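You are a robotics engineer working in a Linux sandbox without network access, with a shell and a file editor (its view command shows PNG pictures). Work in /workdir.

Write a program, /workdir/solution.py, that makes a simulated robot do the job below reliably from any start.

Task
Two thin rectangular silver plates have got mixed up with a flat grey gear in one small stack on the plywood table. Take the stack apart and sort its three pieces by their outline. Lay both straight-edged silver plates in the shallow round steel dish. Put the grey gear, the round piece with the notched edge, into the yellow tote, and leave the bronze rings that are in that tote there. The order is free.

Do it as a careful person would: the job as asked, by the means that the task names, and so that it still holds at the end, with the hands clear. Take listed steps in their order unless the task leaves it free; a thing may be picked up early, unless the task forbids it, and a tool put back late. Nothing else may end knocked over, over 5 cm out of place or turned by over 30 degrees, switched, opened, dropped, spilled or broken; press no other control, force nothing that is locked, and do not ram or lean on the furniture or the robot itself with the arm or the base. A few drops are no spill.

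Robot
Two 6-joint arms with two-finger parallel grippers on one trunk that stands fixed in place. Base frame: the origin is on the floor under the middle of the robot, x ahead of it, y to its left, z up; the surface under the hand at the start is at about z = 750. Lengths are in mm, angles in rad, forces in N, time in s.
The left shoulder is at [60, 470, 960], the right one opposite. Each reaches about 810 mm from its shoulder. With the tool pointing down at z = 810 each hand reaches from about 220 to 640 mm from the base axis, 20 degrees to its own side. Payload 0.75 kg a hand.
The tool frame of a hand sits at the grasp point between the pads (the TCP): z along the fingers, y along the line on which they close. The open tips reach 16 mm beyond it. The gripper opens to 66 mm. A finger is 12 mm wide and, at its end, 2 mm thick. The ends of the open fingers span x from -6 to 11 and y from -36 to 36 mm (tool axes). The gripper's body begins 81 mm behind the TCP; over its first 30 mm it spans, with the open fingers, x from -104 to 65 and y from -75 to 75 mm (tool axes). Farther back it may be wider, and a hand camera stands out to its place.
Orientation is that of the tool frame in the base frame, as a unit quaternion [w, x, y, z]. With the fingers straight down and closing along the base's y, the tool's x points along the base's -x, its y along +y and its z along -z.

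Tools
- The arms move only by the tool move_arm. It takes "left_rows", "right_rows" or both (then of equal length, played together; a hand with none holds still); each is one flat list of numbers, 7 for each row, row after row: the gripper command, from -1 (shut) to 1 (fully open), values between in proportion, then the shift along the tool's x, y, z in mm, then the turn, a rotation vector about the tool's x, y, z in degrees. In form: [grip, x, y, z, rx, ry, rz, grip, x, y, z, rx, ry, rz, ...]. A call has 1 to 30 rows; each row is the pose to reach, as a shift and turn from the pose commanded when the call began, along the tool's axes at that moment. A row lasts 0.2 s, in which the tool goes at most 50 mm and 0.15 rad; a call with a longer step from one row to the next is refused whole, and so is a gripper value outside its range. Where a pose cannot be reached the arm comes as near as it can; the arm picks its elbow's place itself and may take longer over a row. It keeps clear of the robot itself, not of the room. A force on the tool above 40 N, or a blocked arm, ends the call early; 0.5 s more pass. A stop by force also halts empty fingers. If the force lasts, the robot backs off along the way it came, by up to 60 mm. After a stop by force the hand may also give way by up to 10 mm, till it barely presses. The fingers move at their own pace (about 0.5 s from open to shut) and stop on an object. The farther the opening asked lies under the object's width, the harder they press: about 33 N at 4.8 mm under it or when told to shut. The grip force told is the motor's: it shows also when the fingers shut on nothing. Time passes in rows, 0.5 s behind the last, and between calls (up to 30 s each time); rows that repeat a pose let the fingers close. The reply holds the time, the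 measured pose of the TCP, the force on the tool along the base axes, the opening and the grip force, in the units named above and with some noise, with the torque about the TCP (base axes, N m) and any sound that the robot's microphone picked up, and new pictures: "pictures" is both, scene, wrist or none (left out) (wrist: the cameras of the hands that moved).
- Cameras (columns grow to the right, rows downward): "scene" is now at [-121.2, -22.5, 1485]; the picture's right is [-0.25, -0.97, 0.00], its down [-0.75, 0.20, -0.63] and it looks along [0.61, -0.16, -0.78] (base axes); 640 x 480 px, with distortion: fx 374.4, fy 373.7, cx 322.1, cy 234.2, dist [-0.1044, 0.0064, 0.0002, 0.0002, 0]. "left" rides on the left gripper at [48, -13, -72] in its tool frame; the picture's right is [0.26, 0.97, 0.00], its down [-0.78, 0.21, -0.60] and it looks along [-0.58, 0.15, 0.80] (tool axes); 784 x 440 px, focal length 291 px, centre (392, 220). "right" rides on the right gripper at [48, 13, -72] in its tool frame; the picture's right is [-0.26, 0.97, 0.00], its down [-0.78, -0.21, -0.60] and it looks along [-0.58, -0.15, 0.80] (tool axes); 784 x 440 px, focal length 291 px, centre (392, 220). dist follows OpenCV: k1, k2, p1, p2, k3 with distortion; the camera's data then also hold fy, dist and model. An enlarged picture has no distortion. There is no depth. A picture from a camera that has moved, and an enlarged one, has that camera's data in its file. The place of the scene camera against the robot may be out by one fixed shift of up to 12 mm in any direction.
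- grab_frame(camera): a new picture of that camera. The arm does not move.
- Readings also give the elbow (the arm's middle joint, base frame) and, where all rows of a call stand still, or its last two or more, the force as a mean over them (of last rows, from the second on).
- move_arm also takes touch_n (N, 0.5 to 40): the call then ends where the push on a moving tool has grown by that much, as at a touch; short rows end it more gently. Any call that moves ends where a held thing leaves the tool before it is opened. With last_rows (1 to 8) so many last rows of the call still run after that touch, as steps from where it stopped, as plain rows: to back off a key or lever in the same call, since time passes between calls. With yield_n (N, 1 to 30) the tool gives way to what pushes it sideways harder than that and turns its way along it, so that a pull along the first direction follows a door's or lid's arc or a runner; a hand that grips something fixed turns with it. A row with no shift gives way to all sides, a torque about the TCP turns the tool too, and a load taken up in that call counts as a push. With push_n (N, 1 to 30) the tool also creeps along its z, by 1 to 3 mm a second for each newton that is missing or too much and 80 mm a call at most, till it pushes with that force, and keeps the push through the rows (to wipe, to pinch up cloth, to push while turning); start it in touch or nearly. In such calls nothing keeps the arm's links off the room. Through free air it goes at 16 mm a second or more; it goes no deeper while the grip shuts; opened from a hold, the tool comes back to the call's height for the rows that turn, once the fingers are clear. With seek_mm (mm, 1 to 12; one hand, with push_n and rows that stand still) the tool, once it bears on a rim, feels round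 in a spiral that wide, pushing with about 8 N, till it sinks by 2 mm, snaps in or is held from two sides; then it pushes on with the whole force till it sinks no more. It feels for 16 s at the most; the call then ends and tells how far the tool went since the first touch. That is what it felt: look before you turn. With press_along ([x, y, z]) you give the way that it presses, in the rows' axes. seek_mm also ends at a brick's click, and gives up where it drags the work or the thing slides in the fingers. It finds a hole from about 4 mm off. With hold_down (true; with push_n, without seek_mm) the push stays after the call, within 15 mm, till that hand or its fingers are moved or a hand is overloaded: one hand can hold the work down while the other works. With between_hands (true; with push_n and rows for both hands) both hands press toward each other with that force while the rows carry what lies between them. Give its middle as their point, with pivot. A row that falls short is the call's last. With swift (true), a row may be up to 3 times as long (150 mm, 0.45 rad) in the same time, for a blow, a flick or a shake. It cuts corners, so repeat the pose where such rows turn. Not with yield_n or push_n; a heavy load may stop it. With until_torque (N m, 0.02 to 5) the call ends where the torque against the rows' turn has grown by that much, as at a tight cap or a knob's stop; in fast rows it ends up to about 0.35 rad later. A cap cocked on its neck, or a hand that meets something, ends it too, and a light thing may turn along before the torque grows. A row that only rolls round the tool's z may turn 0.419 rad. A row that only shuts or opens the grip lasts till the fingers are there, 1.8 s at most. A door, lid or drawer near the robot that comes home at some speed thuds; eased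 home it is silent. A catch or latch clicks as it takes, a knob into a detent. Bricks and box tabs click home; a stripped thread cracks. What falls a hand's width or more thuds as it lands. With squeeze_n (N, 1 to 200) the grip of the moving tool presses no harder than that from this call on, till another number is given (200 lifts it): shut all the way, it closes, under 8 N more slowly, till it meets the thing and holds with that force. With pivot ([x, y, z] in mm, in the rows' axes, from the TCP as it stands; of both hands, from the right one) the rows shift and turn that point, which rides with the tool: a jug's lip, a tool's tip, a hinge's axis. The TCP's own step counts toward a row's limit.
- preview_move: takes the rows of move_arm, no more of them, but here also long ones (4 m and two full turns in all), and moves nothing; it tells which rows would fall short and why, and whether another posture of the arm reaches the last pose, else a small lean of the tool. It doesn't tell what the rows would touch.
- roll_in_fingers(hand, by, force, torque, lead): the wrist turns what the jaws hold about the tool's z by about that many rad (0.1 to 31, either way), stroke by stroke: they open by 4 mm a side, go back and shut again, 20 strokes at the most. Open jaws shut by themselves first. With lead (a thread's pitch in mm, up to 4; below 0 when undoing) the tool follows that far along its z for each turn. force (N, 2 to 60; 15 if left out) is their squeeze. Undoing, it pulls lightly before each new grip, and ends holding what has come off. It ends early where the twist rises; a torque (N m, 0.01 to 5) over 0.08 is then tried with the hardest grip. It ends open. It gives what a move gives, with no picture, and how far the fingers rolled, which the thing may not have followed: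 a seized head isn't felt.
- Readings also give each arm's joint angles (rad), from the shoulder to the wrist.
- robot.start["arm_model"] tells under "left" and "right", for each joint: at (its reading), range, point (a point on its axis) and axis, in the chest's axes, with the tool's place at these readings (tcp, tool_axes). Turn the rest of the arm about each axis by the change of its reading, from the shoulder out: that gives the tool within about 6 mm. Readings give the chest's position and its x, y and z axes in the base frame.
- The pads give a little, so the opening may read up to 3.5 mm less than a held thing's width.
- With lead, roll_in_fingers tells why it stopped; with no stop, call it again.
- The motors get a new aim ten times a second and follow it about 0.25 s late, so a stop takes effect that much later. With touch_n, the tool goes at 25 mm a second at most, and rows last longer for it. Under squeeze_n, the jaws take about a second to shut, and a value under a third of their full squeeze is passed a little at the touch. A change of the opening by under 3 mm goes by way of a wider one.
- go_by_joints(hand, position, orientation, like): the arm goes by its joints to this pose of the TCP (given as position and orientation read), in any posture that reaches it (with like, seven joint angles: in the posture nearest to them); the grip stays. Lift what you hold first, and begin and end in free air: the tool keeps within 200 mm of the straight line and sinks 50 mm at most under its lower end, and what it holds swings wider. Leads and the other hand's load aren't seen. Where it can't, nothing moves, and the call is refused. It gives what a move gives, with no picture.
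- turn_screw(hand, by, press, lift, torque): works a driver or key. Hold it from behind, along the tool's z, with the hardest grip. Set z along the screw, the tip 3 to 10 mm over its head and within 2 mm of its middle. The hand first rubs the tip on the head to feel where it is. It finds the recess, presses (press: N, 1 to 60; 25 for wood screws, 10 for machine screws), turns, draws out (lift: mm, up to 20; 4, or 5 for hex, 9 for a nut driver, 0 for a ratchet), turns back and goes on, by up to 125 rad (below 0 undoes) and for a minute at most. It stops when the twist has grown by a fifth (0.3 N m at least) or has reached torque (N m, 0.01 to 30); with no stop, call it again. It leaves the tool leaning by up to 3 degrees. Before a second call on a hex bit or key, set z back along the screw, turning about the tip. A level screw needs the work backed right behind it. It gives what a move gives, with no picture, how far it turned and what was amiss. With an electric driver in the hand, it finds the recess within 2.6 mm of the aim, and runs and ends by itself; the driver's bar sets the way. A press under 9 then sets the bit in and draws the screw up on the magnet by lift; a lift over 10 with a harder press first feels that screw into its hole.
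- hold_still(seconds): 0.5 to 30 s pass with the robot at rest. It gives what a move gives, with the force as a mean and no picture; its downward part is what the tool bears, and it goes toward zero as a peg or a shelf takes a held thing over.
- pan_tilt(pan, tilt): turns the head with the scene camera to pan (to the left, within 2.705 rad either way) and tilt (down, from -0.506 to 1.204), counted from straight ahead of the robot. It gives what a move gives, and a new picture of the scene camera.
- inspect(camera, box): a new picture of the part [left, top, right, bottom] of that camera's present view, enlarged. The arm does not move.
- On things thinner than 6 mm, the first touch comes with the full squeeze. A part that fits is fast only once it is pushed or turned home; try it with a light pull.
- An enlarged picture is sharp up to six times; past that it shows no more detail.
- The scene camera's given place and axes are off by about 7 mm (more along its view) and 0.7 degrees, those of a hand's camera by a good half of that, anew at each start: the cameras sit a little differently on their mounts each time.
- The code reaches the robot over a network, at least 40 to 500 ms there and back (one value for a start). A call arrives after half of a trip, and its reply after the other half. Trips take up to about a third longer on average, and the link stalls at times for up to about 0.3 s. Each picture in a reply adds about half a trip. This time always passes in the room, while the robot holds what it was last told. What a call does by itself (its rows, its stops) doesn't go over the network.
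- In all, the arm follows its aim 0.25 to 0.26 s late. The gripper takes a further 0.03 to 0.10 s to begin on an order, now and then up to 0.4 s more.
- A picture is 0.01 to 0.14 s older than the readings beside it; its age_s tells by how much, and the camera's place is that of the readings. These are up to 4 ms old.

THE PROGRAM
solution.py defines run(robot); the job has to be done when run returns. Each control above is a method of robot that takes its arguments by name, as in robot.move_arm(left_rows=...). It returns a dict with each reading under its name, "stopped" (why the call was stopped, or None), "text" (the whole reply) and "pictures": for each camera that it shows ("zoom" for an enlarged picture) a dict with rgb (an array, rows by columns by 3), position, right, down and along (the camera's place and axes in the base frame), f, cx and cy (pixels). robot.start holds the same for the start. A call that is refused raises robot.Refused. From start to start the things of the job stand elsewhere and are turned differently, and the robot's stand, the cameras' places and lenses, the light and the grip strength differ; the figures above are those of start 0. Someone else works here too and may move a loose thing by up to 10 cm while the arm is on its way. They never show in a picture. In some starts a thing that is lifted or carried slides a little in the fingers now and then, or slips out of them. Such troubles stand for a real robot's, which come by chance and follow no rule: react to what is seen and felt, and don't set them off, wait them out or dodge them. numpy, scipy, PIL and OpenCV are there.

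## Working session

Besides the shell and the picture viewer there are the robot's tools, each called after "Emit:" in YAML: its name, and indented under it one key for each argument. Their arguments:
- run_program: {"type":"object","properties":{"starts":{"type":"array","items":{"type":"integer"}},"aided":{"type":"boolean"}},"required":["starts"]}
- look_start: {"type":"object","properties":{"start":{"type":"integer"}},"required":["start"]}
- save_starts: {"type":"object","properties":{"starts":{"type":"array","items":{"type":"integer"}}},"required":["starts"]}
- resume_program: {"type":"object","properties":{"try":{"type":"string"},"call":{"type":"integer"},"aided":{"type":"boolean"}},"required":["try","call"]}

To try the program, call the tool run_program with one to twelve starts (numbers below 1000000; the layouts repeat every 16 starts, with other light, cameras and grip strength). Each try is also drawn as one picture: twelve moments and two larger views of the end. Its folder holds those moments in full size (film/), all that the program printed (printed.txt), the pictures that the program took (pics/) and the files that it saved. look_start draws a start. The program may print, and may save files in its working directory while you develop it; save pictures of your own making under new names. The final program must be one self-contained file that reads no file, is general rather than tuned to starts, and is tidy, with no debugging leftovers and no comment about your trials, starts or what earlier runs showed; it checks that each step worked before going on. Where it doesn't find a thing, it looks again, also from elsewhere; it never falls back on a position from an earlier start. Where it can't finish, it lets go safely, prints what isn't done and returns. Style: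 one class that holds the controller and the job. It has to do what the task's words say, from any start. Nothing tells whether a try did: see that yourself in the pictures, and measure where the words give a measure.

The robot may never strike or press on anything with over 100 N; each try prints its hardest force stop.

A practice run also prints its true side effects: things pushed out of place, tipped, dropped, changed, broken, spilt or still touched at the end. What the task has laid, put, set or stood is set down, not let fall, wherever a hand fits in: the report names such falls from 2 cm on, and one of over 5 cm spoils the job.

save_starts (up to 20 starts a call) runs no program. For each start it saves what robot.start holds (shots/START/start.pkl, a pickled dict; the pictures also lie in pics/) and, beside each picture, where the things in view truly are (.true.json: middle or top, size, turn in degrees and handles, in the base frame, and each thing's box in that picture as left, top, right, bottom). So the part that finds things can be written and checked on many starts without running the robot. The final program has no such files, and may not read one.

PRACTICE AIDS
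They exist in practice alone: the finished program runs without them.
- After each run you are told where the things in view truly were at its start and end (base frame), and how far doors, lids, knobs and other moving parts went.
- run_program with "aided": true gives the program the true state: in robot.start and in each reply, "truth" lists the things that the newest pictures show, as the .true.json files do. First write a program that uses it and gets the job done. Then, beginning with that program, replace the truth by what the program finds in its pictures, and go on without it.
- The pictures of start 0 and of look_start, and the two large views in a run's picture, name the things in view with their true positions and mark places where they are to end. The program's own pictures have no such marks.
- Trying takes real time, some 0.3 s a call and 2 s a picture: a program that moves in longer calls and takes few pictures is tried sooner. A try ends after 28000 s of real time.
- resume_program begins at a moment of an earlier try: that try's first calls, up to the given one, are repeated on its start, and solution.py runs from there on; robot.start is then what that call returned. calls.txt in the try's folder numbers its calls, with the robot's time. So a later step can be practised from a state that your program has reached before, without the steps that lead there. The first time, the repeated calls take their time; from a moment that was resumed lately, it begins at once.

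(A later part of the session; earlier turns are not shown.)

```bash
cd /workdir; ls; ls runs; wc -l src/*.py dev/*.py; cat src/a_head.py src/b_geom.py
```

```text
dev
m0.png
m1.png
pics
runs
shots
solution.py
src
start0
002_start0
003_start1
004_start3
005_start0
006_start0
006_start3
006_start9
007_start10
007_start11
007_start13
007_start14
007_start2
007_start4
007_start5
007_start7
008_start5
009_start11
009_start5
010_start1
011_start0
011_start10
011_start13
011_start15
011_start5
011_start9
012_start0
012_start12
012_start2
012_start3
012_start4
012_start6
012_start7
012_start8
    41 src/a_head.py
   179 src/b_geom.py
   340 src/c_vis.py
   630 src/d_job.py
    71 dev/arm.py
    27 dev/base.py
     6 dev/build.py
    27 dev/chaos.py
    63 dev/collect.py
   375 dev/core.py
    12 dev/exp1.py
    35 dev/exp2.py
    56 dev/harness.py
    33 dev/kin.py
    20 dev/lib.py
     9 dev/maps.py
    10 dev/mont.py
    37 dev/rec.py
    20 dev/t1.py
    10 dev/t10.py
    11 dev/t11.py
     2 dev/t12.py
    27 dev/t2.py
    16 dev/t3.py
    16 dev/t4.py
    15 dev/t5.py
    17 dev/t6.py
     7 dev/t7.py
    14 dev/t8.py
    15 dev/t9.py
    27 dev/tips.py
    11 dev/views.py
    14 dev/views2.py
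    14 dev/views3.py
    84 dev/vis.py
  2291 total
"""Sorts a stack of two plates and a gear: the plates into the steel dish, the gear into the yellow tote.

The scene camera tells what lies where. The hand camera then measures each piece and each container
just before the fingers go down. Lengths are in mm, angles in rad.
"""
import itertools
from types import SimpleNamespace

import cv2
import numpy as np
from scipy import ndimage as ndi
from scipy.optimize import least_squares, minimize
from scipy.spatial.transform import Rotation

HANDS = ("left", "right")
JOINTS = [0, 1, 3, 4, 5, 6]
UP = np.array([0.0, 0.0, 1.0])
DOWN = np.diag([-1.0, 1.0, -1.0])
TIP = np.array([1.35, 0.0, 16.0])
OPEN = 66.0
HAND_LENGTH = 216.0
HOVER = 840.0
TABLE = 750.0
CORNERS = np.array([[1, 1, 0], [-1, 1, 0], [-1, -1, 0], [1, -1, 0]]) / 2
PLATE_FACE = np.array([68.0, 34.6, 0.0])
GEAR_RADII = np.array([20.3, 23.6])
GEAR_BORE = 4.9

# Each kind is a rounded rectangle: half sides of its core, radius round that, height.
SHAPES = {"plate": (35, 18, 0, 5), "gear": (0, 0, 24, 12), "ring": (0, 0, 14, 12), "dish": (0, 0, 75, 42),
          "tote": (70, 95, 6, 50), "other": (0, 0, 32, 45), "deck": (200, 600, 0, 80)}
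# Containers: thickness of the wall at the rim, its inward slope, height of the floor.
HOLLOWS = {"dish": (3, 0.43, 13.5), "tote": (6, 0.06, 4)}
HOMES = {"plate": "dish", "gear": "tote"}
COUNTS = {"plate": 2, "gear": 1}
WIDTHS = {"plate": (31.5, 38.0), "gear": (39.0, 49.5)}
GRIP_DEPTHS = {"plate": 9.5, "gear": 11.0}
IMPOSSIBLE = 100.0
SURE = {"plate": 0.68, "gear": 0.35}
SPANS = {"dish": 58, "tote": 88}
ROUNDS = 24


# ---- geometry

def turn(vector):
    return cv2.Rodrigues(np.asarray(vector, float))[0]


def turns(vectors):
    return Rotation.from_rotvec(vectors).as_matrix()


def turn_of(matrix):
    return Rotation.from_matrix(matrix).as_rotvec()


def spin(angle):
    return turn([0.0, 0.0, angle])


def wrap(angle):
    return (angle + np.pi) % (2 * np.pi) - np.pi


def unit(v):
    return v / np.linalg.norm(v, axis=-1, keepdims=True)


def apart(a, b):
    """The distance between points as seen from above."""
    return np.linalg.norm((np.asarray(a) - b)[..., :2], axis=-1)


def circle(count):
    angles = np.arange(count) * 2 * np.pi / count
    return np.stack([np.cos(angles), np.sin(angles), np.zeros(count)], -1)


def level_grid(middle, half, step):
    s = np.arange(-round(half / step), round(half / step) + 1) * step
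    return np.asarray(middle, float) + np.stack(np.broadcast_arrays(s[:, None], s, 0.0), -1)


def thing(kind, top, yaw=0.0, up=UP, score=1.0):
    """Something on the table; top is the middle of its upper face or rim, up that face's normal."""
    return SimpleNamespace(kind=kind, top=np.array(top, float), yaw=yaw, up=up, score=score)


def floor_of(container):
    return container.top[2] - SHAPES[container.kind][3] + HOLLOWS[container.kind][2]


def axes_of(item):
    across = np.cross(UP, item.up)
    return turn(across / np.sinc(np.arcsin(min(np.linalg.norm(across), 1)) / np.pi)) @ spin(item.yaw)


def outside(item, points):
    """How far the points lie outside the thing's outline as seen from above; negative within."""
    *half, radius, _ = SHAPES[item.kind]
    d = np.abs((points - item.top) @ spin(item.yaw))[..., :2] - half
    return np.linalg.norm(np.maximum(d, 0), axis=-1) + np.minimum(d.max(-1), 0) - radius


def clearance(items, points):
    """The least gap between the things and each set of points."""
    least = np.full(points.shape[:-2], 30.0)
    for item in items:
        side, above = outside(item, points), points[..., 2] - item.top[2]
        if item.kind in HOLLOWS:
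            wall, slope, _ = HOLLOWS[item.kind]
            side = np.maximum(side, -side - wall + slope * np.minimum(above, 0))
        least = np.minimum(least, np.maximum(side, above).min(-1))
    return least


def gripper_points(openings):
    """Corners of the fingers and of the gripper's body in tool axes, from the point between the tips."""
    points = [(x, y, -97) for x in (-104, -20, 65) for y in (-75, 0, 75)]
    for opening, side, h in itertools.product(openings, (-1, 1), (0, 6, 12, 20, 30, 45, 60, 80)):
        thick = 1.6 + 0.36 * h if h < 45 else 40
        points += [(x, side * (opening / 2 + y), -h) for x in (-5 - 0.19 * h, 0, 5 + 0.22 * h) for y in (0, thick)]
    return np.array(points, float)


def body_points(kind):
    """Points on the underside of a piece in its own axes, from the middle of its upper face."""
    *half, radius, height = SHAPES[kind]
    ways = circle(24)
    rim = np.clip(ways * 50, [-half[0], -half[1], 0], [*half, 0]) + ways * radius
    return np.vstack([rim, rim[::3] / 2]) - UP * height


def hull_of(piece):
    """Points on the upper face and on the underside of a piece."""
    below = body_points(piece.kind)
    return piece.top + np.vstack([below * [1, 1, 0], below]) @ axes_of(piece).T


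def lies_on(upper, lower):
    face = np.split(hull_of(upper), 2)[0]
    over = face[outside(lower, face) < -1]
    return len(over) > 0 and np.mean((over - lower.top) @ lower.up) > 2


# ---- the arms

def forward(arm, q):
    """The pose of the TCP and its Jacobian at these joint angles."""
    rotation, shift, axes, points = np.eye(3), np.zeros(3), [], []
    for axis, point, angle in zip(arm.axis, arm.point, q - arm.at):
        axes.append(rotation @ axis)
        points.append(rotation @ point + shift)
        joint = turn(axis * angle)
        rotation, shift = rotation @ joint, shift + rotation @ (point - joint @ point)
    tcp = rotation @ arm.tcp + shift
    return tcp, rotation @ arm.tool, np.hstack([np.cross(axes, tcp - np.array(points)), axes]).T


def inverse(arm, position, axes, q):
    q = np.array(q, float)
    for _ in range(40):
        p, a, jacobian = forward(arm, q)
        error = np.r_[position - p, turn_of(axes @ a.T)]
        if np.abs(error * [1, 1, 1, 500, 500, 500]).max() < 0.03:
            return q
        step = np.linalg.lstsq(jacobian, error, rcond=None)[0]
        q += step / max(1, np.abs(step).max() / 0.3)
    raise RuntimeError("a pose is out of reach")


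def heading(arm, points):
    d = points - arm.shoulder
    return np.arctan2(d[..., 1], d[..., 0])


def yaw_of(arm, tips, axes):
    """The hand's turn about the vertical, counted so that the wrist need not roll past its stop."""
    ahead = heading(arm, tips)
    return ahead + wrap(np.arctan2(-axes[..., 0, 1], axes[..., 1, 1]) - ahead)


def pitched(angles):
    """Hand axes with the fingers swung forward, away from the camera, about the line on which they close."""
    return turns(np.multiply.outer(angles, [0, -1, 0])) @ DOWN


def leaning(arm, points, angles):
    """Turns about the points that bring the wrist toward the shoulder."""
    return turns(np.cross(unit((points - arm.shoulder) * [1, 1, 0]), UP) * np.asarray(angles)[..., None])


def lean_needed(arm, points):
    return np.arcsin(np.clip((apart(points, arm.shoulder) - 560) / HAND_LENGTH, 0, 1))


def strain(arm, tips, axes):
    """The cost of hand poses; it grows toward full stretch and toward the end of the wrist's roll."""
    stretch = np.linalg.norm(tips + 70 * UP - HAND_LENGTH * axes[..., 2] - arm.shoulder, axis=-1)
    roll = np.abs(yaw_of(arm, tips, axes) - heading(arm, tips))
    return ((np.maximum(stretch - 555, 0) / 15) ** 2 + (roll / 1.6) ** 2
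            + IMPOSSIBLE * ((stretch > 592) | (stretch < 220) | (roll > 2.7)))


def within_reach(arm, tip, axes):
    """The nearest point at the same height that the fingertips reach at ease."""
    wrist = tip - HAND_LENGTH * axes[:, 2] - arm.shoulder
    return tip - unit(wrist * [1, 1, 0]) * max(apart(wrist, 0) - np.sqrt(590 ** 2 - wrist[2] ** 2), 0)


def crowding(items, points, weight):
    """The cost of coming near things with each set of points; walls may not be touched at all."""
    walls = clearance([item for item in items if item.kind in ("dish", "tote", "deck", "other")], points)
    small = clearance([item for item in items if item.kind in ("plate", "gear", "ring")], points)
    return 4 * np.exp(-np.maximum(walls, -9) / 3.5) + IMPOSSIBLE * (walls < -2) + weight / (1 + np.exp(small / 1.5))


def combinations(*choices):
    return [grid.ravel() for grid in np.meshgrid(*choices, indexing="ij")]
```

```bash
cd /workdir; cat src/c_vis.py
```

```text
# ---- pictures

def view_of(picture):
    return dict(rgb=picture["rgb"], f=picture["f"], centre=np.array([picture["cx"], picture["cy"]]),
                eye=np.array(picture["position"]), axes=np.array([picture[k] for k in ("right", "down", "along")]))


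def project(view, points):
    c = (np.asarray(points, float) - view["eye"]) @ view["axes"].T
    return c[..., :2] / np.maximum(c[..., 2:], 1e-3) * view["f"] + view["centre"]


def at_height(view, points, z):
    """Where the camera's rays through the points reach the height z."""
    rays = points - view["eye"]
    return view["eye"] + rays * (z - view["eye"][2]) / rays[..., 2:]


def pixels_per_mm(view, point):
    return view["f"] / max((point - view["eye"]) @ view["axes"][2], 10)


def sample(image, pixels):
    return ndi.map_coordinates(image, [pixels[..., 1], pixels[..., 0]], order=1, cval=np.nan)


def seen(view, name, points, blur=0.0):
    """One of the view's maps at these points, blurred by so many mm; NaN where they are hidden."""
    sigma = blur * pixels_per_mm(view, points.reshape(-1, 3).mean(0))
    image = cv2.GaussianBlur(view[name], (0, 0), sigma) if sigma > 0.5 else view[name]
    return sample(np.where(view["hidden"], np.nan, image), project(view, points))


def add_colours(view, wood):
    """Adds maps that compare each pixel with the plywood, so that light and colour cast do not matter."""
    rgb = cv2.GaussianBlur(view["rgb"].astype(np.float32), (0, 0), 0.8)
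    warm = (rgb[..., 0] + rgb[..., 1]) / 2
    ratio = (rgb[..., 2] + 1) / (warm + 1)
    low, high = (0.45, 0.84) if wood is None else (wood - 0.07, wood + 0.07)
    woody = (ratio > low) & (ratio < high) & (warm > 45) & (rgb[..., 0] > 0.92 * rgb[..., 1])
    if woody.mean() > 0.1:
        wood = float(np.median(ratio[woody]))
    level = np.median(warm[woody]) if woody.mean() > 0.05 else max(np.percentile(warm, 70), 45)
    usual = wood or 0.65
    view.update(wood=wood, blue=ratio / usual, light=warm / level, grey=(rgb[..., 2] - usual * warm) / level)
    dark = (view["light"] < 0.33) & (view["blue"] > 0.75)
    parts, _ = ndi.label(ndi.binary_opening(dark, iterations=4))
    border = np.concatenate([parts[5], parts[-6], parts[:, 5], parts[:, -6]])
    view["hidden"] = ndi.binary_dilation(np.isin(parts, border[border > 0]), iterations=4)
    return view


def hide(view, points):
    """The view without what lies behind the hull of these points."""
    mask = view["hidden"].astype(np.uint8)
    hull = cv2.convexHull(np.rint(project(view, points)).astype(np.int32))
    return {**view, "hidden": cv2.fillConvexPoly(mask, hull, 1) > 0}


def peaks(score, least, spacing, most):
    """Indices of the highest local maxima of a map."""
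    found = np.argwhere((score == ndi.maximum_filter(score, int(spacing))) & (score > least))
    return sorted(map(tuple, found), key=lambda at: -score[at])[:most]


def band(inner, outer, step, sector=None):
    """A kernel that takes the mean over an annulus, or over its part toward a direction."""
    offsets = level_grid([0, 0, 0], outer, step)
    radius = apart(offsets, 0)
    kernel = (radius >= inner) & (radius <= outer)
    if sector is not None:
        kernel &= offsets @ sector > 0.9 * radius
    return kernel / kernel.sum()


def hole_scores(plan, hole, inner, outer, step, spare=0):
    """For each point, how much darker it is than a ring round it; so many eighths of that may be dark too."""
    known = np.isfinite(plan)
    plan = np.where(known, plan, 0).astype(np.float32)
    sectors = np.sort([cv2.filter2D(plan, -1, band(inner, outer, step, way)) for way in circle(8)], 0)
    ring = sectors[:spare + 1].mean(0)
    middle = cv2.filter2D(np.where(known, plan, 3).astype(np.float32), -1, band(0, hole, step))
    return np.clip((ring - middle) / (np.abs(ring) + 0.1), 0, 1)


def off_line(a, b, points):
    d = unit(b - a)
    return (points - a) @ [d[1], -d[0]]


def falling_edges(image, a, b, outward, reach, keep):
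    """Straight edges near the line a-b at which the image falls: (strength, points), best first."""
    t = np.linspace(0.06, 0.94, 30)
    along = unit(b - a)
    normal = np.array([along[1], -along[0]])
    normal *= np.sign(normal @ outward)
    s = np.arange(-reach - 3, reach + 3.1, 0.5)
    grid = (a + t[:, None] * (b - a))[:, None] + s[:, None] * normal
    profile = np.mean([sample(image, grid + w * along) for w in (-1, 0, 1)], 0)
    fall = np.zeros_like(profile)
    fall[:, 2:-2] = np.nan_to_num(profile[:, :-4] - profile[:, 4:])
    skew = np.ceil(min(reach, 0.12 * np.linalg.norm(b - a)))
    shear = np.rint(2 * np.arange(-skew, skew + 1)[:, None] * (t - 0.5)).astype(int)
    index = np.clip(np.arange(len(s)) + shear[:, :, None], 0, len(s) - 1)
    rows = np.arange(len(t))
    score = (np.sign(fall) * np.sqrt(np.abs(fall)))[rows[:, None], index].mean(1)
    best = score.max(0)
    edges = []
    for peak, in peaks(best, max(0.35 * best.max(), 1e-3), 9, keep):
        window = np.clip(index[score[:, peak].argmax(), :, peak, None] + np.arange(-3, 4), 1, len(s) - 2)
        at = window[rows, fall[rows[:, None], window].argmax(1)]
        y0, y1, y2 = (fall[rows, at + k] for k in (-1, 0, 1))
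        good = (y0 > 0) & (y2 > 0) & (y1 >= y0) & (y1 >= y2) & (y1 > 0.3 * np.percentile(y1, 80))
        if good.sum() >= 5:
            fine = 0.25 * (y0 - y2) / np.minimum(y0 - 2 * y1 + y2, -1e-9)
            edges.append((best[peak], (grid[rows, at] + fine[:, None] * normal)[good]))
    return edges


def fit_mount(view, opening):
    """How far a hand camera (view, in the tool frame) sits off its given place; None if unclear."""
    edges, normals = [], []
    for side in (-1, 1):
        near, far = np.array([6.2, side * opening / 2, 16]), np.array([-3.5, side * opening / 2, 16])
        outer = near + [0, side * 1.6, 0]
        for a, b in ((outer, outer + [1.8, side * 2.9, -8]), (near, far), (far, far + [-1.5, 0, -8])):
            edges.append(np.array([a, b]))
            a, b, inside = project(view, [a, b, near - [3.2, 0, 8]])
            normals.append(unit(b - a)[::-1] * [1, -1] * -np.sign(off_line(a, b, inside)))
    bright = cv2.GaussianBlur(view["rgb"].max(2).astype(np.float32), (0, 0), 0.8) + 10
    t = np.linspace(0.1, 0.9, 6)[:, None]
    step = np.repeat(normals, len(t), 0) * view["f"] / 130
    shifts = np.array(list(itertools.product(np.arange(-11, 11.1, 0.8), repeat=3)))
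    pixels = project(view, np.concatenate([a + t * (b - a) for a, b in edges]) - shifts[:, None])
    soft = cv2.GaussianBlur(np.log(bright), (0, 0), view["f"] / 290)
    contrast = np.nan_to_num(sample(soft, pixels + step) - sample(soft, pixels - step))
    shift = shifts[np.minimum(contrast, 0.8).mean(1).argmax()]

    def misfit(x, found):
        return np.concatenate([off_line(*project(view, edge - x), f[0][1]) for edge, f in zip(edges, found)])

    for reach in (view["f"] / 90, 3):
        found = [falling_edges(-bright, *project(view, edge - shift), n, reach, 1) for edge, n in zip(edges, normals)]
        if not all(found):
            return None
        fit = least_squares(misfit, shift, args=(found,), loss="soft_l1", f_scale=0.5)
        shift = fit.x
    return shift if np.median(np.abs(fit.fun)) < 1.5 else None


# ---- finding the pieces

def search_plates(view, middle, half):
    """Places near middle that have a plate's four straight edges, best first."""
    step = 0.8
    grid = level_grid(middle, half + 42, step)
    slopes = np.nan_to_num(np.gradient(seen(view, "grey", grid, 0.3), step)).astype(np.float32)
    size = grid.shape[:2]
    centre = ((size[0] - 1) / 2,) * 2
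    best, best_yaw = np.zeros(size, np.float32), np.zeros(size)
    for yaw in np.arange(0, np.pi, np.pi / 60):
        warp = cv2.getRotationMatrix2D(centre, -np.degrees(yaw), 1)
        sides = []
        for axis in (0, 1):
            way = spin(yaw)[:2, axis].astype(np.float32)
            rise = cv2.warpAffine(np.tanh(np.tensordot(way, slopes, 1) / 0.02), warp, size)
            rise = ndi.uniform_filter1d(rise, int(0.9 * PLATE_FACE[1 - axis] / step), 1 - axis)
            for sign in (1, -1):
                strongest = ndi.maximum_filter1d(-sign * rise, 7 - 2 * axis, axis)
                sides.append(np.roll(strongest, -sign * round(PLATE_FACE[axis] / 2 / step), axis))
        score = (np.mean(sides, 0) + np.min(sides, 0)) / 2
        score = cv2.warpAffine(score, warp, size, flags=cv2.INTER_LINEAR | cv2.WARP_INVERSE_MAP)
        best_yaw[score > best] = yaw
        best = np.maximum(best, score)
    best = ndi.gaussian_filter(best, 1) * (apart(grid, middle) <= half)
    return [thing("plate", grid[at], best_yaw[at], score=float(best[at])) for at in peaks(best, 0.3, 12 / step, 4)]


def fit_plate(view, guess, reach):
    """A plate's upper face in space, from its edges; the score is the share of them that fits."""
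    image = np.where(view["hidden"], np.nan, view["grey"])
    x = np.r_[guess.top, guess.yaw, np.cross(UP, guess.up)[:2]]
    scale = pixels_per_mm(view, guess.top)
    steps = np.diag([0.1, 0.1, 0.1, 1e-3, 1e-3, 1e-3])

    def corners(x):
        return project(view, x[:3] + (CORNERS * PLATE_FACE) @ (turn([x[4], x[5], 0]) @ spin(x[3])).T)

    def misfit(x, edges):
        c = corners(x)
        return np.concatenate([off_line(c[i], c[(i + 1) % 4], e) / scale for i, e in enumerate(edges)] + [x[4:] * 0.6])

    def ends(points):
        mid = points.mean(0)
        d = np.linalg.svd(points - mid)[2][0]
        return mid + np.outer([-1, 1], d) * np.std((points - mid) @ d)

    for pixels, keep in ((reach * scale, 3), (max(0.7 * scale, 2), 1)):
        c = corners(x)
        found = [falling_edges(image, c[i], c[(i + 1) % 4], c[i] + c[(i + 1) % 4] - 2 * c.mean(0), pixels, keep)
                 for i in range(4)]
        if not all(found):
            return None
        choices = []
        for edges in itertools.product(*[[(s / f[0][0], p, ends(p)) for s, p in f] for f in found]):
            y, short = x.copy(), [e[2] for e in edges]
            for _ in range(3):
                r = misfit(y, short)
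                jacobian = np.array([misfit(y + d, short) - r for d in steps]).T
                y -= np.linalg.lstsq(jacobian, r, rcond=None)[0] @ steps
            cost = np.linalg.norm(misfit(y, short)) - 0.25 * sum(e[0] for e in edges)
            choices.append((cost, y, [e[1] for e in edges]))
        _, x, edges = min(choices, key=lambda choice: choice[0])
        fit = least_squares(misfit, x, args=(edges,), loss="soft_l1", f_scale=0.1, x_scale=np.diag(steps))
        x = fit.x
    share = np.sum(np.abs(fit.fun[:-2]) < max(0.15, 0.5 / scale)) / 120
    return thing("plate", x[:3], x[3], turn([x[4], x[5], 0]) @ UP, share)


def search_gears(view, middle, half):
    """Places near middle that have a dark bore in a grey disc, best first."""
    grid = level_grid(middle, half + 18, 1.0)
    plan = np.maximum(seen(view, "grey", grid, 0.4), 0)
    score = hole_scores(plan, 4, 8, 16, 1.0, 3) * (apart(grid, middle) <= half)
    return [thing("gear", grid[at]) for at in peaks(score, 0.08, 15, 4)]


def fit_gear(view, guess):
    """The gear's upper face in space, with the share of its outline that is notched; None if it is no gear."""
    x = np.r_[guess.top, np.cross(UP, guess.up)[:2]]
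    ways = circle(152)
    run = np.arange(0, 10, 0.1)

    def first_edges(x, ways, start, sign):
        """Where rays that begin on the gear's face first leave it."""
        axes = turn([x[3], x[4], 0])
        rays = x[:3] + (ways[:, None] * (start + sign * run[:, None])) @ axes.T
        profile = np.log(np.maximum(seen(view, "grey", rays, 0.15), 0) + 0.1)
        change = np.abs(np.gradient(ndi.uniform_filter1d(profile, 3, mode="nearest"), 0.1, axis=1))
        change = np.nan_to_num(change) * np.isfinite(np.cumsum(profile, 1))
        edge = (change == ndi.maximum_filter1d(change, 7)) & (change > np.maximum(0.1, 0.25 * change.max(1)[:, None]))
        return np.where(edge.any(1)[:, None], rays[np.arange(len(ways)), edge.argmax(1)], np.nan)

    def radii(x, points):
        axes = turn([x[3], x[4], 0])
        eye = {"eye": (view["eye"] - x[:3]) @ axes}
        return apart(at_height(eye, (points - x[:3]) @ axes, 0), 0)

    def misfit(x, rim, bore):
        r = radii(x, rim)
        off = np.r_[r - GEAR_RADII[(r > GEAR_RADII.mean()).astype(int)], radii(x, bore) - GEAR_BORE]
        return np.r_[np.nan_to_num(off), x[3:] * 2]

    for tolerance in (1.0, 0.3):
        rim, bore = first_edges(x, ways, 16.5, 1), first_edges(x, circle(30), 10, -1)
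        x = least_squares(misfit, x, args=(rim, bore), loss="cauchy", f_scale=tolerance,
                          x_scale=[1, 1, 1, 0.02, 0.02]).x
    r = np.nan_to_num(radii(x, rim))
    outline = 1.0 * (np.abs(r - GEAR_RADII[1]) < 0.8) - 1.0 * (np.abs(r - GEAR_RADII[0]) < 0.8)
    notched = min(2 * np.abs(np.fft.rfft(outline))[12:30].max() / len(ways), 1)
    return thing("gear", x[:3], 0.0, turn([x[3], x[4], 0]) @ UP, notched) if notched > 0.35 else None


def find_pieces(view, middle, half, expected=()):
    """The plates and the gear that the picture shows near middle, the most fully seen first."""
    guesses = [*expected, *search_gears(view, middle, half), *search_plates(view, middle, half)]
    fits = [fit_plate(view, guess, 5) if guess.kind == "plate" else fit_gear(view, guess) for guess in guesses]
    pieces = []
    for fit in sorted(filter(None, fits), key=lambda fit: -fit.score):
        twin = any(p.kind == fit.kind and apart(at_height(view, fit.top, p.top[2]), p.top) < 16 for p in pieces)
        sound = abs(fit.top[2] - middle[2]) < 0.09 * (view["eye"][2] - middle[2]) + 20 and fit.up[2] > 0.6
        if sound and not twin and fit.score > (0.55 if fit.kind == "plate" else 0.35):
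            pieces.append(fit)
    return pieces


# ---- finding the containers

def silhouette(view, container, points):
    """How far the camera's rays through the points pass outside the container's colour."""
    depths = (0, 16, 32, 48) if container.kind == "tote" else (0,)
    return np.min([outside(container, at_height(view, points, container.top[2] - d)) + 0.08 * d for d in depths], 0)


def fit_container(view, guess, half):
    """The dish or tote within half of the guess; the score is the share of it that was seen. None if absent."""
    step = 2.5
    grid = level_grid(guess.top, half + 150, step)
    blue = np.nan_to_num(seen(view, "blue", grid, 0.8), nan=-1)
    if guess.kind == "tote":
        vote = np.clip((0.76 - blue) / 0.12, -1, 1) * (blue >= 0)
        vote[ndi.binary_fill_holes(vote > 0) & (vote < 0)] = 0
        yaws, full = np.radians(np.arange(-90, 90, 6)), 30000
    else:
        vote = np.clip((blue - 1.13) / 0.1, -1, 1) * (blue >= 0)
        beside_wood = ndi.distance_transform_edt(~ndi.binary_opening(vote < -0.5)) * step < 15
        vote *= (vote < 0) | beside_wood
        yaws, full = [0.0], 6000
    vote *= step ** 2 / full
    offsets, away = level_grid([0, 0, 0], 130, step), apart(grid, guess.top)
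    scores = np.array([
        cv2.filter2D(vote, -1, 1.0 * (outside(thing(guess.kind, [0, 0, 0], guess.yaw + yaw), offsets) < 0),
                     borderType=cv2.BORDER_CONSTANT) - 0.02 * abs(yaw) - 0.02 * away / half - (away > half)
        for yaw in yaws])
    k, *at = np.unravel_index(scores.argmax(), scores.shape)
    start = np.r_[grid[tuple(at)], guess.yaw + yaws[k]]
    near = (vote != 0) & (apart(grid, start[:3]) < 170)
    points, votes = grid[near], vote[near]

    def covered(x):
        return votes @ (0.5 - 0.5 * np.tanh(silhouette(view, thing(guess.kind, x[:3], x[3]), points) / 1.5))

    def cost(x):
        return 0.002 * ((x[2] - guess.top[2]) / 4) ** 2 + 0.02 * (x[3] - start[3]) ** 2 - covered(x)

    simplex = np.vstack([start, start + np.diag([6, 6, 3, 0.06])])
    x = minimize(cost, start, method="Nelder-Mead", options=dict(initial_simplex=simplex, xatol=0.1, fatol=1e-4)).x
    return thing(guess.kind, x[:3], x[3], score=covered(x)) if covered(x) > 0.15 else None


def find_rings(view, tote):
    grid = level_grid([*tote.top[:2], floor_of(tote) + SHAPES["ring"][3]], 125, 1.0)
    score = hole_scores(seen(view, "light", grid, 0.5), 5, 8.5, 12, 1.0)
    bronze = ndi.uniform_filter(1.0 * (seen(view, "blue", grid) < 1.1), 21) > 0.6
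    score = ndi.gaussian_filter(score, 1) * bronze * (outside(tote, grid) < -15)
    return [thing("ring", grid[at], score=float(score[at])) for at in peaks(score, 0.33, 31, 12)]


def table_area(view, grid):
    """Which points of a level grid lie on the plywood top, and which of these are bare."""
    bare = np.abs(seen(view, "blue", grid, 1.0) - 0.97) < 0.17
    parts, _ = ndi.label(ndi.binary_opening(bare, iterations=2))
    sizes = np.bincount(parts.ravel(), minlength=2)[1:]
    area = np.zeros(bare.shape, np.uint8)
    if sizes.max() > 0:
        cells = np.argwhere(np.isin(parts, 1 + np.flatnonzero(sizes > 0.15 * sizes.max())))
        cv2.fillConvexPoly(area, cv2.convexHull(cells[:, ::-1].astype(np.int32)), 1)
    return ndi.binary_erosion(area, iterations=2), bare
```

```bash
cd /workdir; sed -n 1,330p src/d_job.py
```

```text
# ---- the controller and the job

class Sorter:
    """Looks at the table, carries the uppermost stray piece to its container, and looks again."""

    def __init__(self, robot):
        self.robot = robot
        self.state = dict(robot.start)
        self.arms = [self.describe(hand) for hand in HANDS]
        self.head = None
        self.wood = {}
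        self.things = []
        self.bare_spots = np.zeros((0, 3))
        self.origin = np.zeros(3)
        self.held = None
        self.last_held = np.array([330.0, 0.0, TABLE])
        self.laid = {kind: [] for kind in COUNTS}
        self.reseats = dict.fromkeys(COUNTS, 0)
        self.failures = []
        self.sweeps = 0

    def describe(self, hand):
        """An arm's geometry, and first guesses of what is learnt about it on the way."""
        model, picture = self.state["arm_model"][hand], self.state["pictures"][hand]
        chest = np.array(self.state["chest position"])
        arm = SimpleNamespace(
            name=hand, at=np.array(model["at"])[JOINTS], point=np.array(model["point"])[JOINTS] + chest,
            axis=unit(np.array(model["axis"])[JOINTS]), tcp=np.array(model["tcp"]) + chest,
            tool=turn(turn_of(np.array(model["tool_axes"]).T)), command=None, grip=1.0, parked=False,
            lag=np.array([[-3.5, 4, 0, -4, -8, -4], [2.5, 45, 22, 4, 8, 4]]) / 1000,
            droop=np.eye(3), offset=np.zeros(3), mount_shift=np.zeros(3), calibrated=False)
        position, axes = self.read_pose(arm)
        arm.shoulder = arm.point[1]
        arm.eye = (picture["position"] - position) @ axes
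        arm.sight = np.array([picture[k] for k in ("right", "down", "along")]) @ axes
        return arm

    # ---- readings

    def read_pose(self, arm):
        w, x, y, z = self.state[arm.name + "_orientation"]
        return np.array(self.state[arm.name + "_position"], float), Rotation.from_quat([x, y, z, w]).as_matrix()

    def joints(self):
        angles = np.array(self.state[self.arm.name + "_joint angles"])[JOINTS]
        return inverse(self.arm, *self.read_pose(self.arm), angles)

    def opening(self):
        return self.state[self.arm.name + "_opening"]

    def tilt(self, tip):
        """The turn from the hand's read to its true orientation; it swings round with the arm."""
        swing = spin(heading(self.arm, tip))
        return swing @ self.arm.droop @ swing.T

    def pose(self):
        """The point between the fingertips, and the hand's true axes."""
        position, axes = self.read_pose(self.arm)
        tip = position + axes @ TIP
        return tip, self.tilt(tip) @ axes

    def load(self):
        """The held piece where it is now."""
        tip, axes = self.pose()
        own = axes @ pitched(self.held.pitch).T
        return thing(self.held.kind, tip + axes @ self.held.offset, np.arctan2(-own[0, 1], own[1, 1]), own[:, 2])

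    # ---- motion

    def note(self, reply):
        """Takes in a reply, and raises if the call was cut short or the held piece is gone."""
        self.state.update(reply)
        trouble = reply["stopped"]
        if self.held and self.opening() < 3:
            trouble = f"the {self.held.kind} slipped out of the fingers"
            self.reseats[self.held.kind], self.held = 3, None
        if self.held:
            self.last_held = self.load().top - self.origin
        if trouble:
            self.arm.command = None
            if not self.held:
                self.aim_jaws(self.opening() + 6)
            raise RuntimeError(trouble)

    def play(self, steps):
        """Plays rows, each a shift and a turn in tool axes."""
        rows = [float(v) for shift, swing in steps for v in (self.arm.grip, *shift, *np.degrees(swing))]
        self.note(self.robot.move_arm(**{self.arm.name + "_rows": rows}, pictures="none"))

    def send(self, poses):
        """Commands the TCP through these poses."""
        steps, (p0, a0) = [], self.arm.command
        for p, a in poses:
            w = turn_of(a0.T @ a)
            n = int(max(np.linalg.norm(p - p0) / 45, np.linalg.norm(w) / 0.14)) + 1
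            steps += [(p0 + (p - p0) * i / n, a0 @ turn(w * i / n)) for i in range(1, n + 1)]
            p0, a0 = p, a
        for first in range(0, len(steps), 30):
            batch, (p0, a0) = steps[first:first + 30], self.arm.command
            self.arm.command = batch[-1]
            self.play([((p - p0) @ a0, turn_of(a0.T @ a)) for p, a in batch])

    def regain(self):
        """At the start and after a stop: lifts the hand clear and gives it a pose that it is known to aim at."""
        tip, axes = self.pose()
        if tip[2] < HOVER:
            way = (within_reach(self.arm, np.r_[tip[:2], HOVER], axes) - tip) @ axes
            self.play([(way * share, np.zeros(3)) for share in np.linspace(0.1, 1, 10)])
        position, axes = self.read_pose(self.arm)
        self.note(self.robot.go_by_joints(
            hand=self.arm.name, position=(position + 10 * UP).tolist(), like=self.state[self.arm.name + "_joint angles"],
            orientation=np.roll(Rotation.from_matrix(axes).as_quat(), 1).tolist()))
        self.arm.command = position + 10 * UP, axes

    def move(self, tip, axes, speed=25.0, learn=True):
        """Takes the fingertips along a straight line, leading each joint by its friction."""
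        arm = self.arm
        if arm.command is None:
            self.regain()
        arm.parked = False
        axes = self.tilt(tip).T @ axes
        p0, a0 = self.read_pose(arm)
        tip0 = p0 + a0 @ TIP
        twist = yaw_of(arm, tip, axes) - yaw_of(arm, tip0, a0)
        swing = turn_of(axes @ (spin(twist) @ a0).T)
        q0 = q = self.joints()
        aim = inverse(arm, *arm.command, q)
        way, poses = np.zeros(6), []
        n = int(max(np.linalg.norm(tip - tip0) / speed, (abs(twist) + np.linalg.norm(swing)) / 0.08)) + 3
        for u in (1 - np.cos(np.pi * np.arange(1, n + 1) / n)) / 2:
            a = turn(swing * u) @ spin(twist * u) @ a0
            goal = inverse(arm, tip0 + u * (tip - tip0) - a @ TIP, a, q)
            moving = np.abs(goal - q) > 0.001
            way, q = np.where(moving, np.sign(goal - q), way), np.where(moving, goal, q)
            wanted = np.where(way == 0, aim, goal - np.where(way > 0, *arm.lag))
            sudden = not poses and np.abs(wanted - aim - (goal - q0)).max() > 0.012
            poses += [forward(arm, aim + (wanted - aim) * k)[:2] for k in ((0.5, 0.8, 1) if sudden else (1,))]
            aim = wanted
        self.send(poses + poses[-1:])
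        if learn:
            q = self.joints()
            news = np.clip(q - aim - np.where(way > 0, *arm.lag), -0.012, 0.012) * (way * (q - q0) > 0.003)
            arm.lag += news * np.where(way > 0, [[0.7], [0.3]], [[0.3], [0.7]])

    def rise(self, z, speed=10.0):
        if self.arm.command is None:
            self.regain()
        tip, axes = self.pose()
        if tip[2] < z - 3:
            self.move(within_reach(self.arm, np.r_[tip[:2], z], axes), axes, speed)

    def feel_down(self, lowest):
        """Lowers the fingertips in small steps; tells whether something bore them above the lowest height."""
        z = self.pose()[0][2]
        while z > lowest:
            position, axes = self.arm.command
            self.send([(position - UP * step, axes) for step in (1.2, 2.4)])
            before, z = z, self.pose()[0][2]
            if before - z < 0.6:
                return True
        return False

    def aim_jaws(self, opening):
        self.arm.grip = float(np.clip(2 * opening / OPEN - 1, -1, 1))

    def jaws(self, opening, rows=3):
        self.aim_jaws(opening)
        self.send([self.arm.command] * rows)

    def take_up(self, arm):
        """Makes this the working arm: parks the other and shifts what is known to where this one finds it."""
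        if arm is not self.arm:
            self.park()
        self.arm = arm
        self.shift_things(arm.offset - self.origin)

    def park(self):
        """Takes the empty hand out of the scene camera's view."""
        if not self.arm.parked:
            self.rise(HOVER + 10)
            self.aim_jaws(OPEN)
            self.move(self.arm.shoulder * [1, 0.9, 1] + [190, 0, 75], DOWN, 35)
            self.arm.parked = True

    # ---- cameras

    def picture(self, camera, box=None):
        if box is None:
            picture = self.robot.grab_frame(camera=camera)["pictures"][camera]
        else:
            picture = self.robot.inspect(camera=camera, box=[int(v) for v in box])["pictures"]["zoom"]
        view = view_of(picture)
        if camera in HANDS:
            axes = turn(turn_of(view["axes"].T @ self.arm.sight))
            tip = view["eye"] + axes @ (TIP - self.arm.eye)
            view.update(self.hand_camera(tip, self.tilt(tip) @ axes))
        self.wood[camera] = add_colours(view, self.wood.get(camera))["wood"]
        return view

    def hand_camera(self, tip, axes):
        return dict(eye=tip + axes @ (self.arm.eye + self.arm.mount_shift - TIP), axes=self.arm.sight @ axes.T)

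    def close_up(self, camera, middle, half):
        """A picture enlarged to a square round a point."""
        view = self.head
        if camera in HANDS:
            view = {**view_of(self.robot.start["pictures"][camera]), **self.hand_camera(*self.pose())}
        pixels = project(view, middle + CORNERS * 2 * half)
        size = np.array(view["rgb"].shape[1::-1])
        low = np.clip(pixels.min(0), 0, size - 80)
        return self.picture(camera, [*low, *np.clip(pixels.max(0), low + 80, size)])

    def calibrate(self):
        """Finds the hand camera's true place from where it sees the open fingertips."""
        view = self.picture(self.arm.name, [225, 80, 560, 268])
        shift = fit_mount({**view, "eye": self.arm.eye, "axes": self.arm.sight}, self.opening())
        if shift is not None:
            self.arm.mount_shift, self.arm.calibrated = shift, True

    def level(self, pieces):
        """Corrects the hand's tilt, and the pieces just measured with it, by one of them that lies flat."""
        flat = [piece for piece in pieces if piece.up[2] > np.cos(0.13)]
        if flat:
            tip, _ = self.pose()
            best = max(flat, key=lambda piece: piece.score + (piece.kind == "plate"))
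            fix, swing = turn(np.cross(best.up, UP)), spin(heading(self.arm, tip))
            self.arm.droop = swing.T @ fix @ swing @ self.arm.droop
            for piece in pieces:
                piece.top, piece.up = tip + fix @ (piece.top - tip), fix @ piece.up
                piece.up = UP if piece.up[2] > np.cos(0.07) else piece.up

    # ---- what lies where

    def known(self, *kinds):
        return [item for item in self.things if item.kind in kinds]

    def within(self, container):
        return [item for item in self.known("ring", *COUNTS) if outside(container, item.top) < -8]

    def home(self, kind):
        return self.known(HOMES[kind])[0]

    def at_home(self, kind):
        return [item for item in self.within(self.home(kind)) if item.kind == kind and item.score > SURE[kind]]

    def missing(self, kind):
        return max(COUNTS[kind] - max(len(self.laid[kind]), len(self.at_home(kind))), 0)

    def strays(self):
        """Pieces outside their container, and such as fell into it and are yet to be laid down properly."""
        pieces = [piece for piece in self.known(*COUNTS) if outside(self.home(piece.kind), piece.top) > -8]
        for kind, laid in self.laid.items():
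            if self.reseats[kind] and len(self.at_home(kind)) > len(laid):
                places = np.reshape(laid, (-1, 3)) + self.home(kind).top
                pieces.append(max(self.at_home(kind), key=lambda piece: apart(places, piece.top).sum()))
        return pieces

    def ground(self, point):
        """The height of the table, or of a container's floor, at a point."""
        return max([TABLE] + [floor_of(item) for item in self.known(*HOLLOWS) if outside(item, point) < 0])

    def shift_things(self, shift):
        self.origin = self.origin + shift
        for item in self.things:
            item.top = item.top + shift

    def forget(self, items):
        self.things = [item for item in self.things if not any(item is gone for gone in items)]

    def remember(self, items):
        """Newly seen things replace what was known of their kind, or not recognised, at their places."""
        self.forget([old for old in self.things for new in items
                     if apart(old.top, new.top) < {new.kind: 24, "other": 36}.get(old.kind, 0)])
        self.things += items

    def scene_pieces(self, view, middle, half):
        """Pieces near middle; the scene camera is too far off to tell their height or tilt."""
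        return [thing(piece.kind, at_height(view, piece.top, middle[2]), piece.yaw, score=piece.score)
                for piece in find_pieces(view, middle, half)]

    def overview(self):
        """A picture of the table and the two containers in it; the head turns till both are found."""
        for pan in (0.0, 0.3, -0.3):
            reply = self.robot.pan_tilt(pan=pan, tilt=0.9)
            self.note(reply)
            self.head = view_of(reply["pictures"]["scene"])
            view = self.close_up("scene", np.array([540.0, 0.0, TABLE]), 340)
            guesses = [thing(kind, [450, 0, TABLE + SHAPES[kind][3]]) for kind in HOLLOWS]
            found = [fit_container(view, guess, 400) for guess in guesses]
            if all(found):
                for container, guess in zip(found, guesses):
                    container.top = at_height(view, container.top, guess.top[2])
                return view, found
        raise RuntimeError("the dish and the tote are not both in view")

    def survey(self):
        """Parks the arms and maps the table afresh with the scene camera."""
        for arm in self.arms:
            self.take_up(arm)
            self.park()
        view, containers = self.overview()
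        self.things, self.origin = [thing("deck", [-10, 0, TABLE + SHAPES["deck"][3]]), *containers], np.zeros(3)
        grid = level_grid([450, 0, TABLE + 8], 450, 3)
        area, bare = table_area(view, grid)
        for container in containers:
            middle = np.r_[container.top[:2], floor_of(container) + 8]
            close = self.close_up("scene", middle, SPANS[container.kind] + 35)
            self.remember(self.scene_pieces(close, middle, SPANS[container.kind]))
            self.remember(find_rings(close, container) if container.kind == "tote" else [])
            area &= np.min([outside(container, at_height(view, grid, z)) for z in (TABLE, container.top[2])], 0) > 6
        free = ndi.distance_transform_edt(area & bare) * 3 > 50
        self.bare_spots = grid[::3, ::3][free[::3, ::3]] - 8 * UP
        blobs, count = ndi.label(ndi.binary_opening(area & ~bare, iterations=2))
        for points in (grid[blobs == k + 1] for k in range(count)):
            middle = (points.min(0) + points.max(0)) / 2 + 6 * UP
            half = np.clip(apart(points, middle).max(), 25, 90)
            pieces = self.scene_pieces(self.close_up("scene", middle, half + 40), middle, half)
            self.remember(pieces)
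            if not pieces and len(points) > 90:
                self.things.append(thing("other", np.r_[middle[:2], TABLE + SHAPES["other"][3]]))

    def displace(self, container, about, shift, swing):
        for item in [*self.within(container), container]:
            item.top, item.yaw = about + shift * [1, 1, 0] + spin(swing) @ (item.top - about), item.yaw + swing

    def track(self, view, container, half):
        """Finds a container again in the hand camera's view; tells how far it was off, or None if it is not seen."""
```

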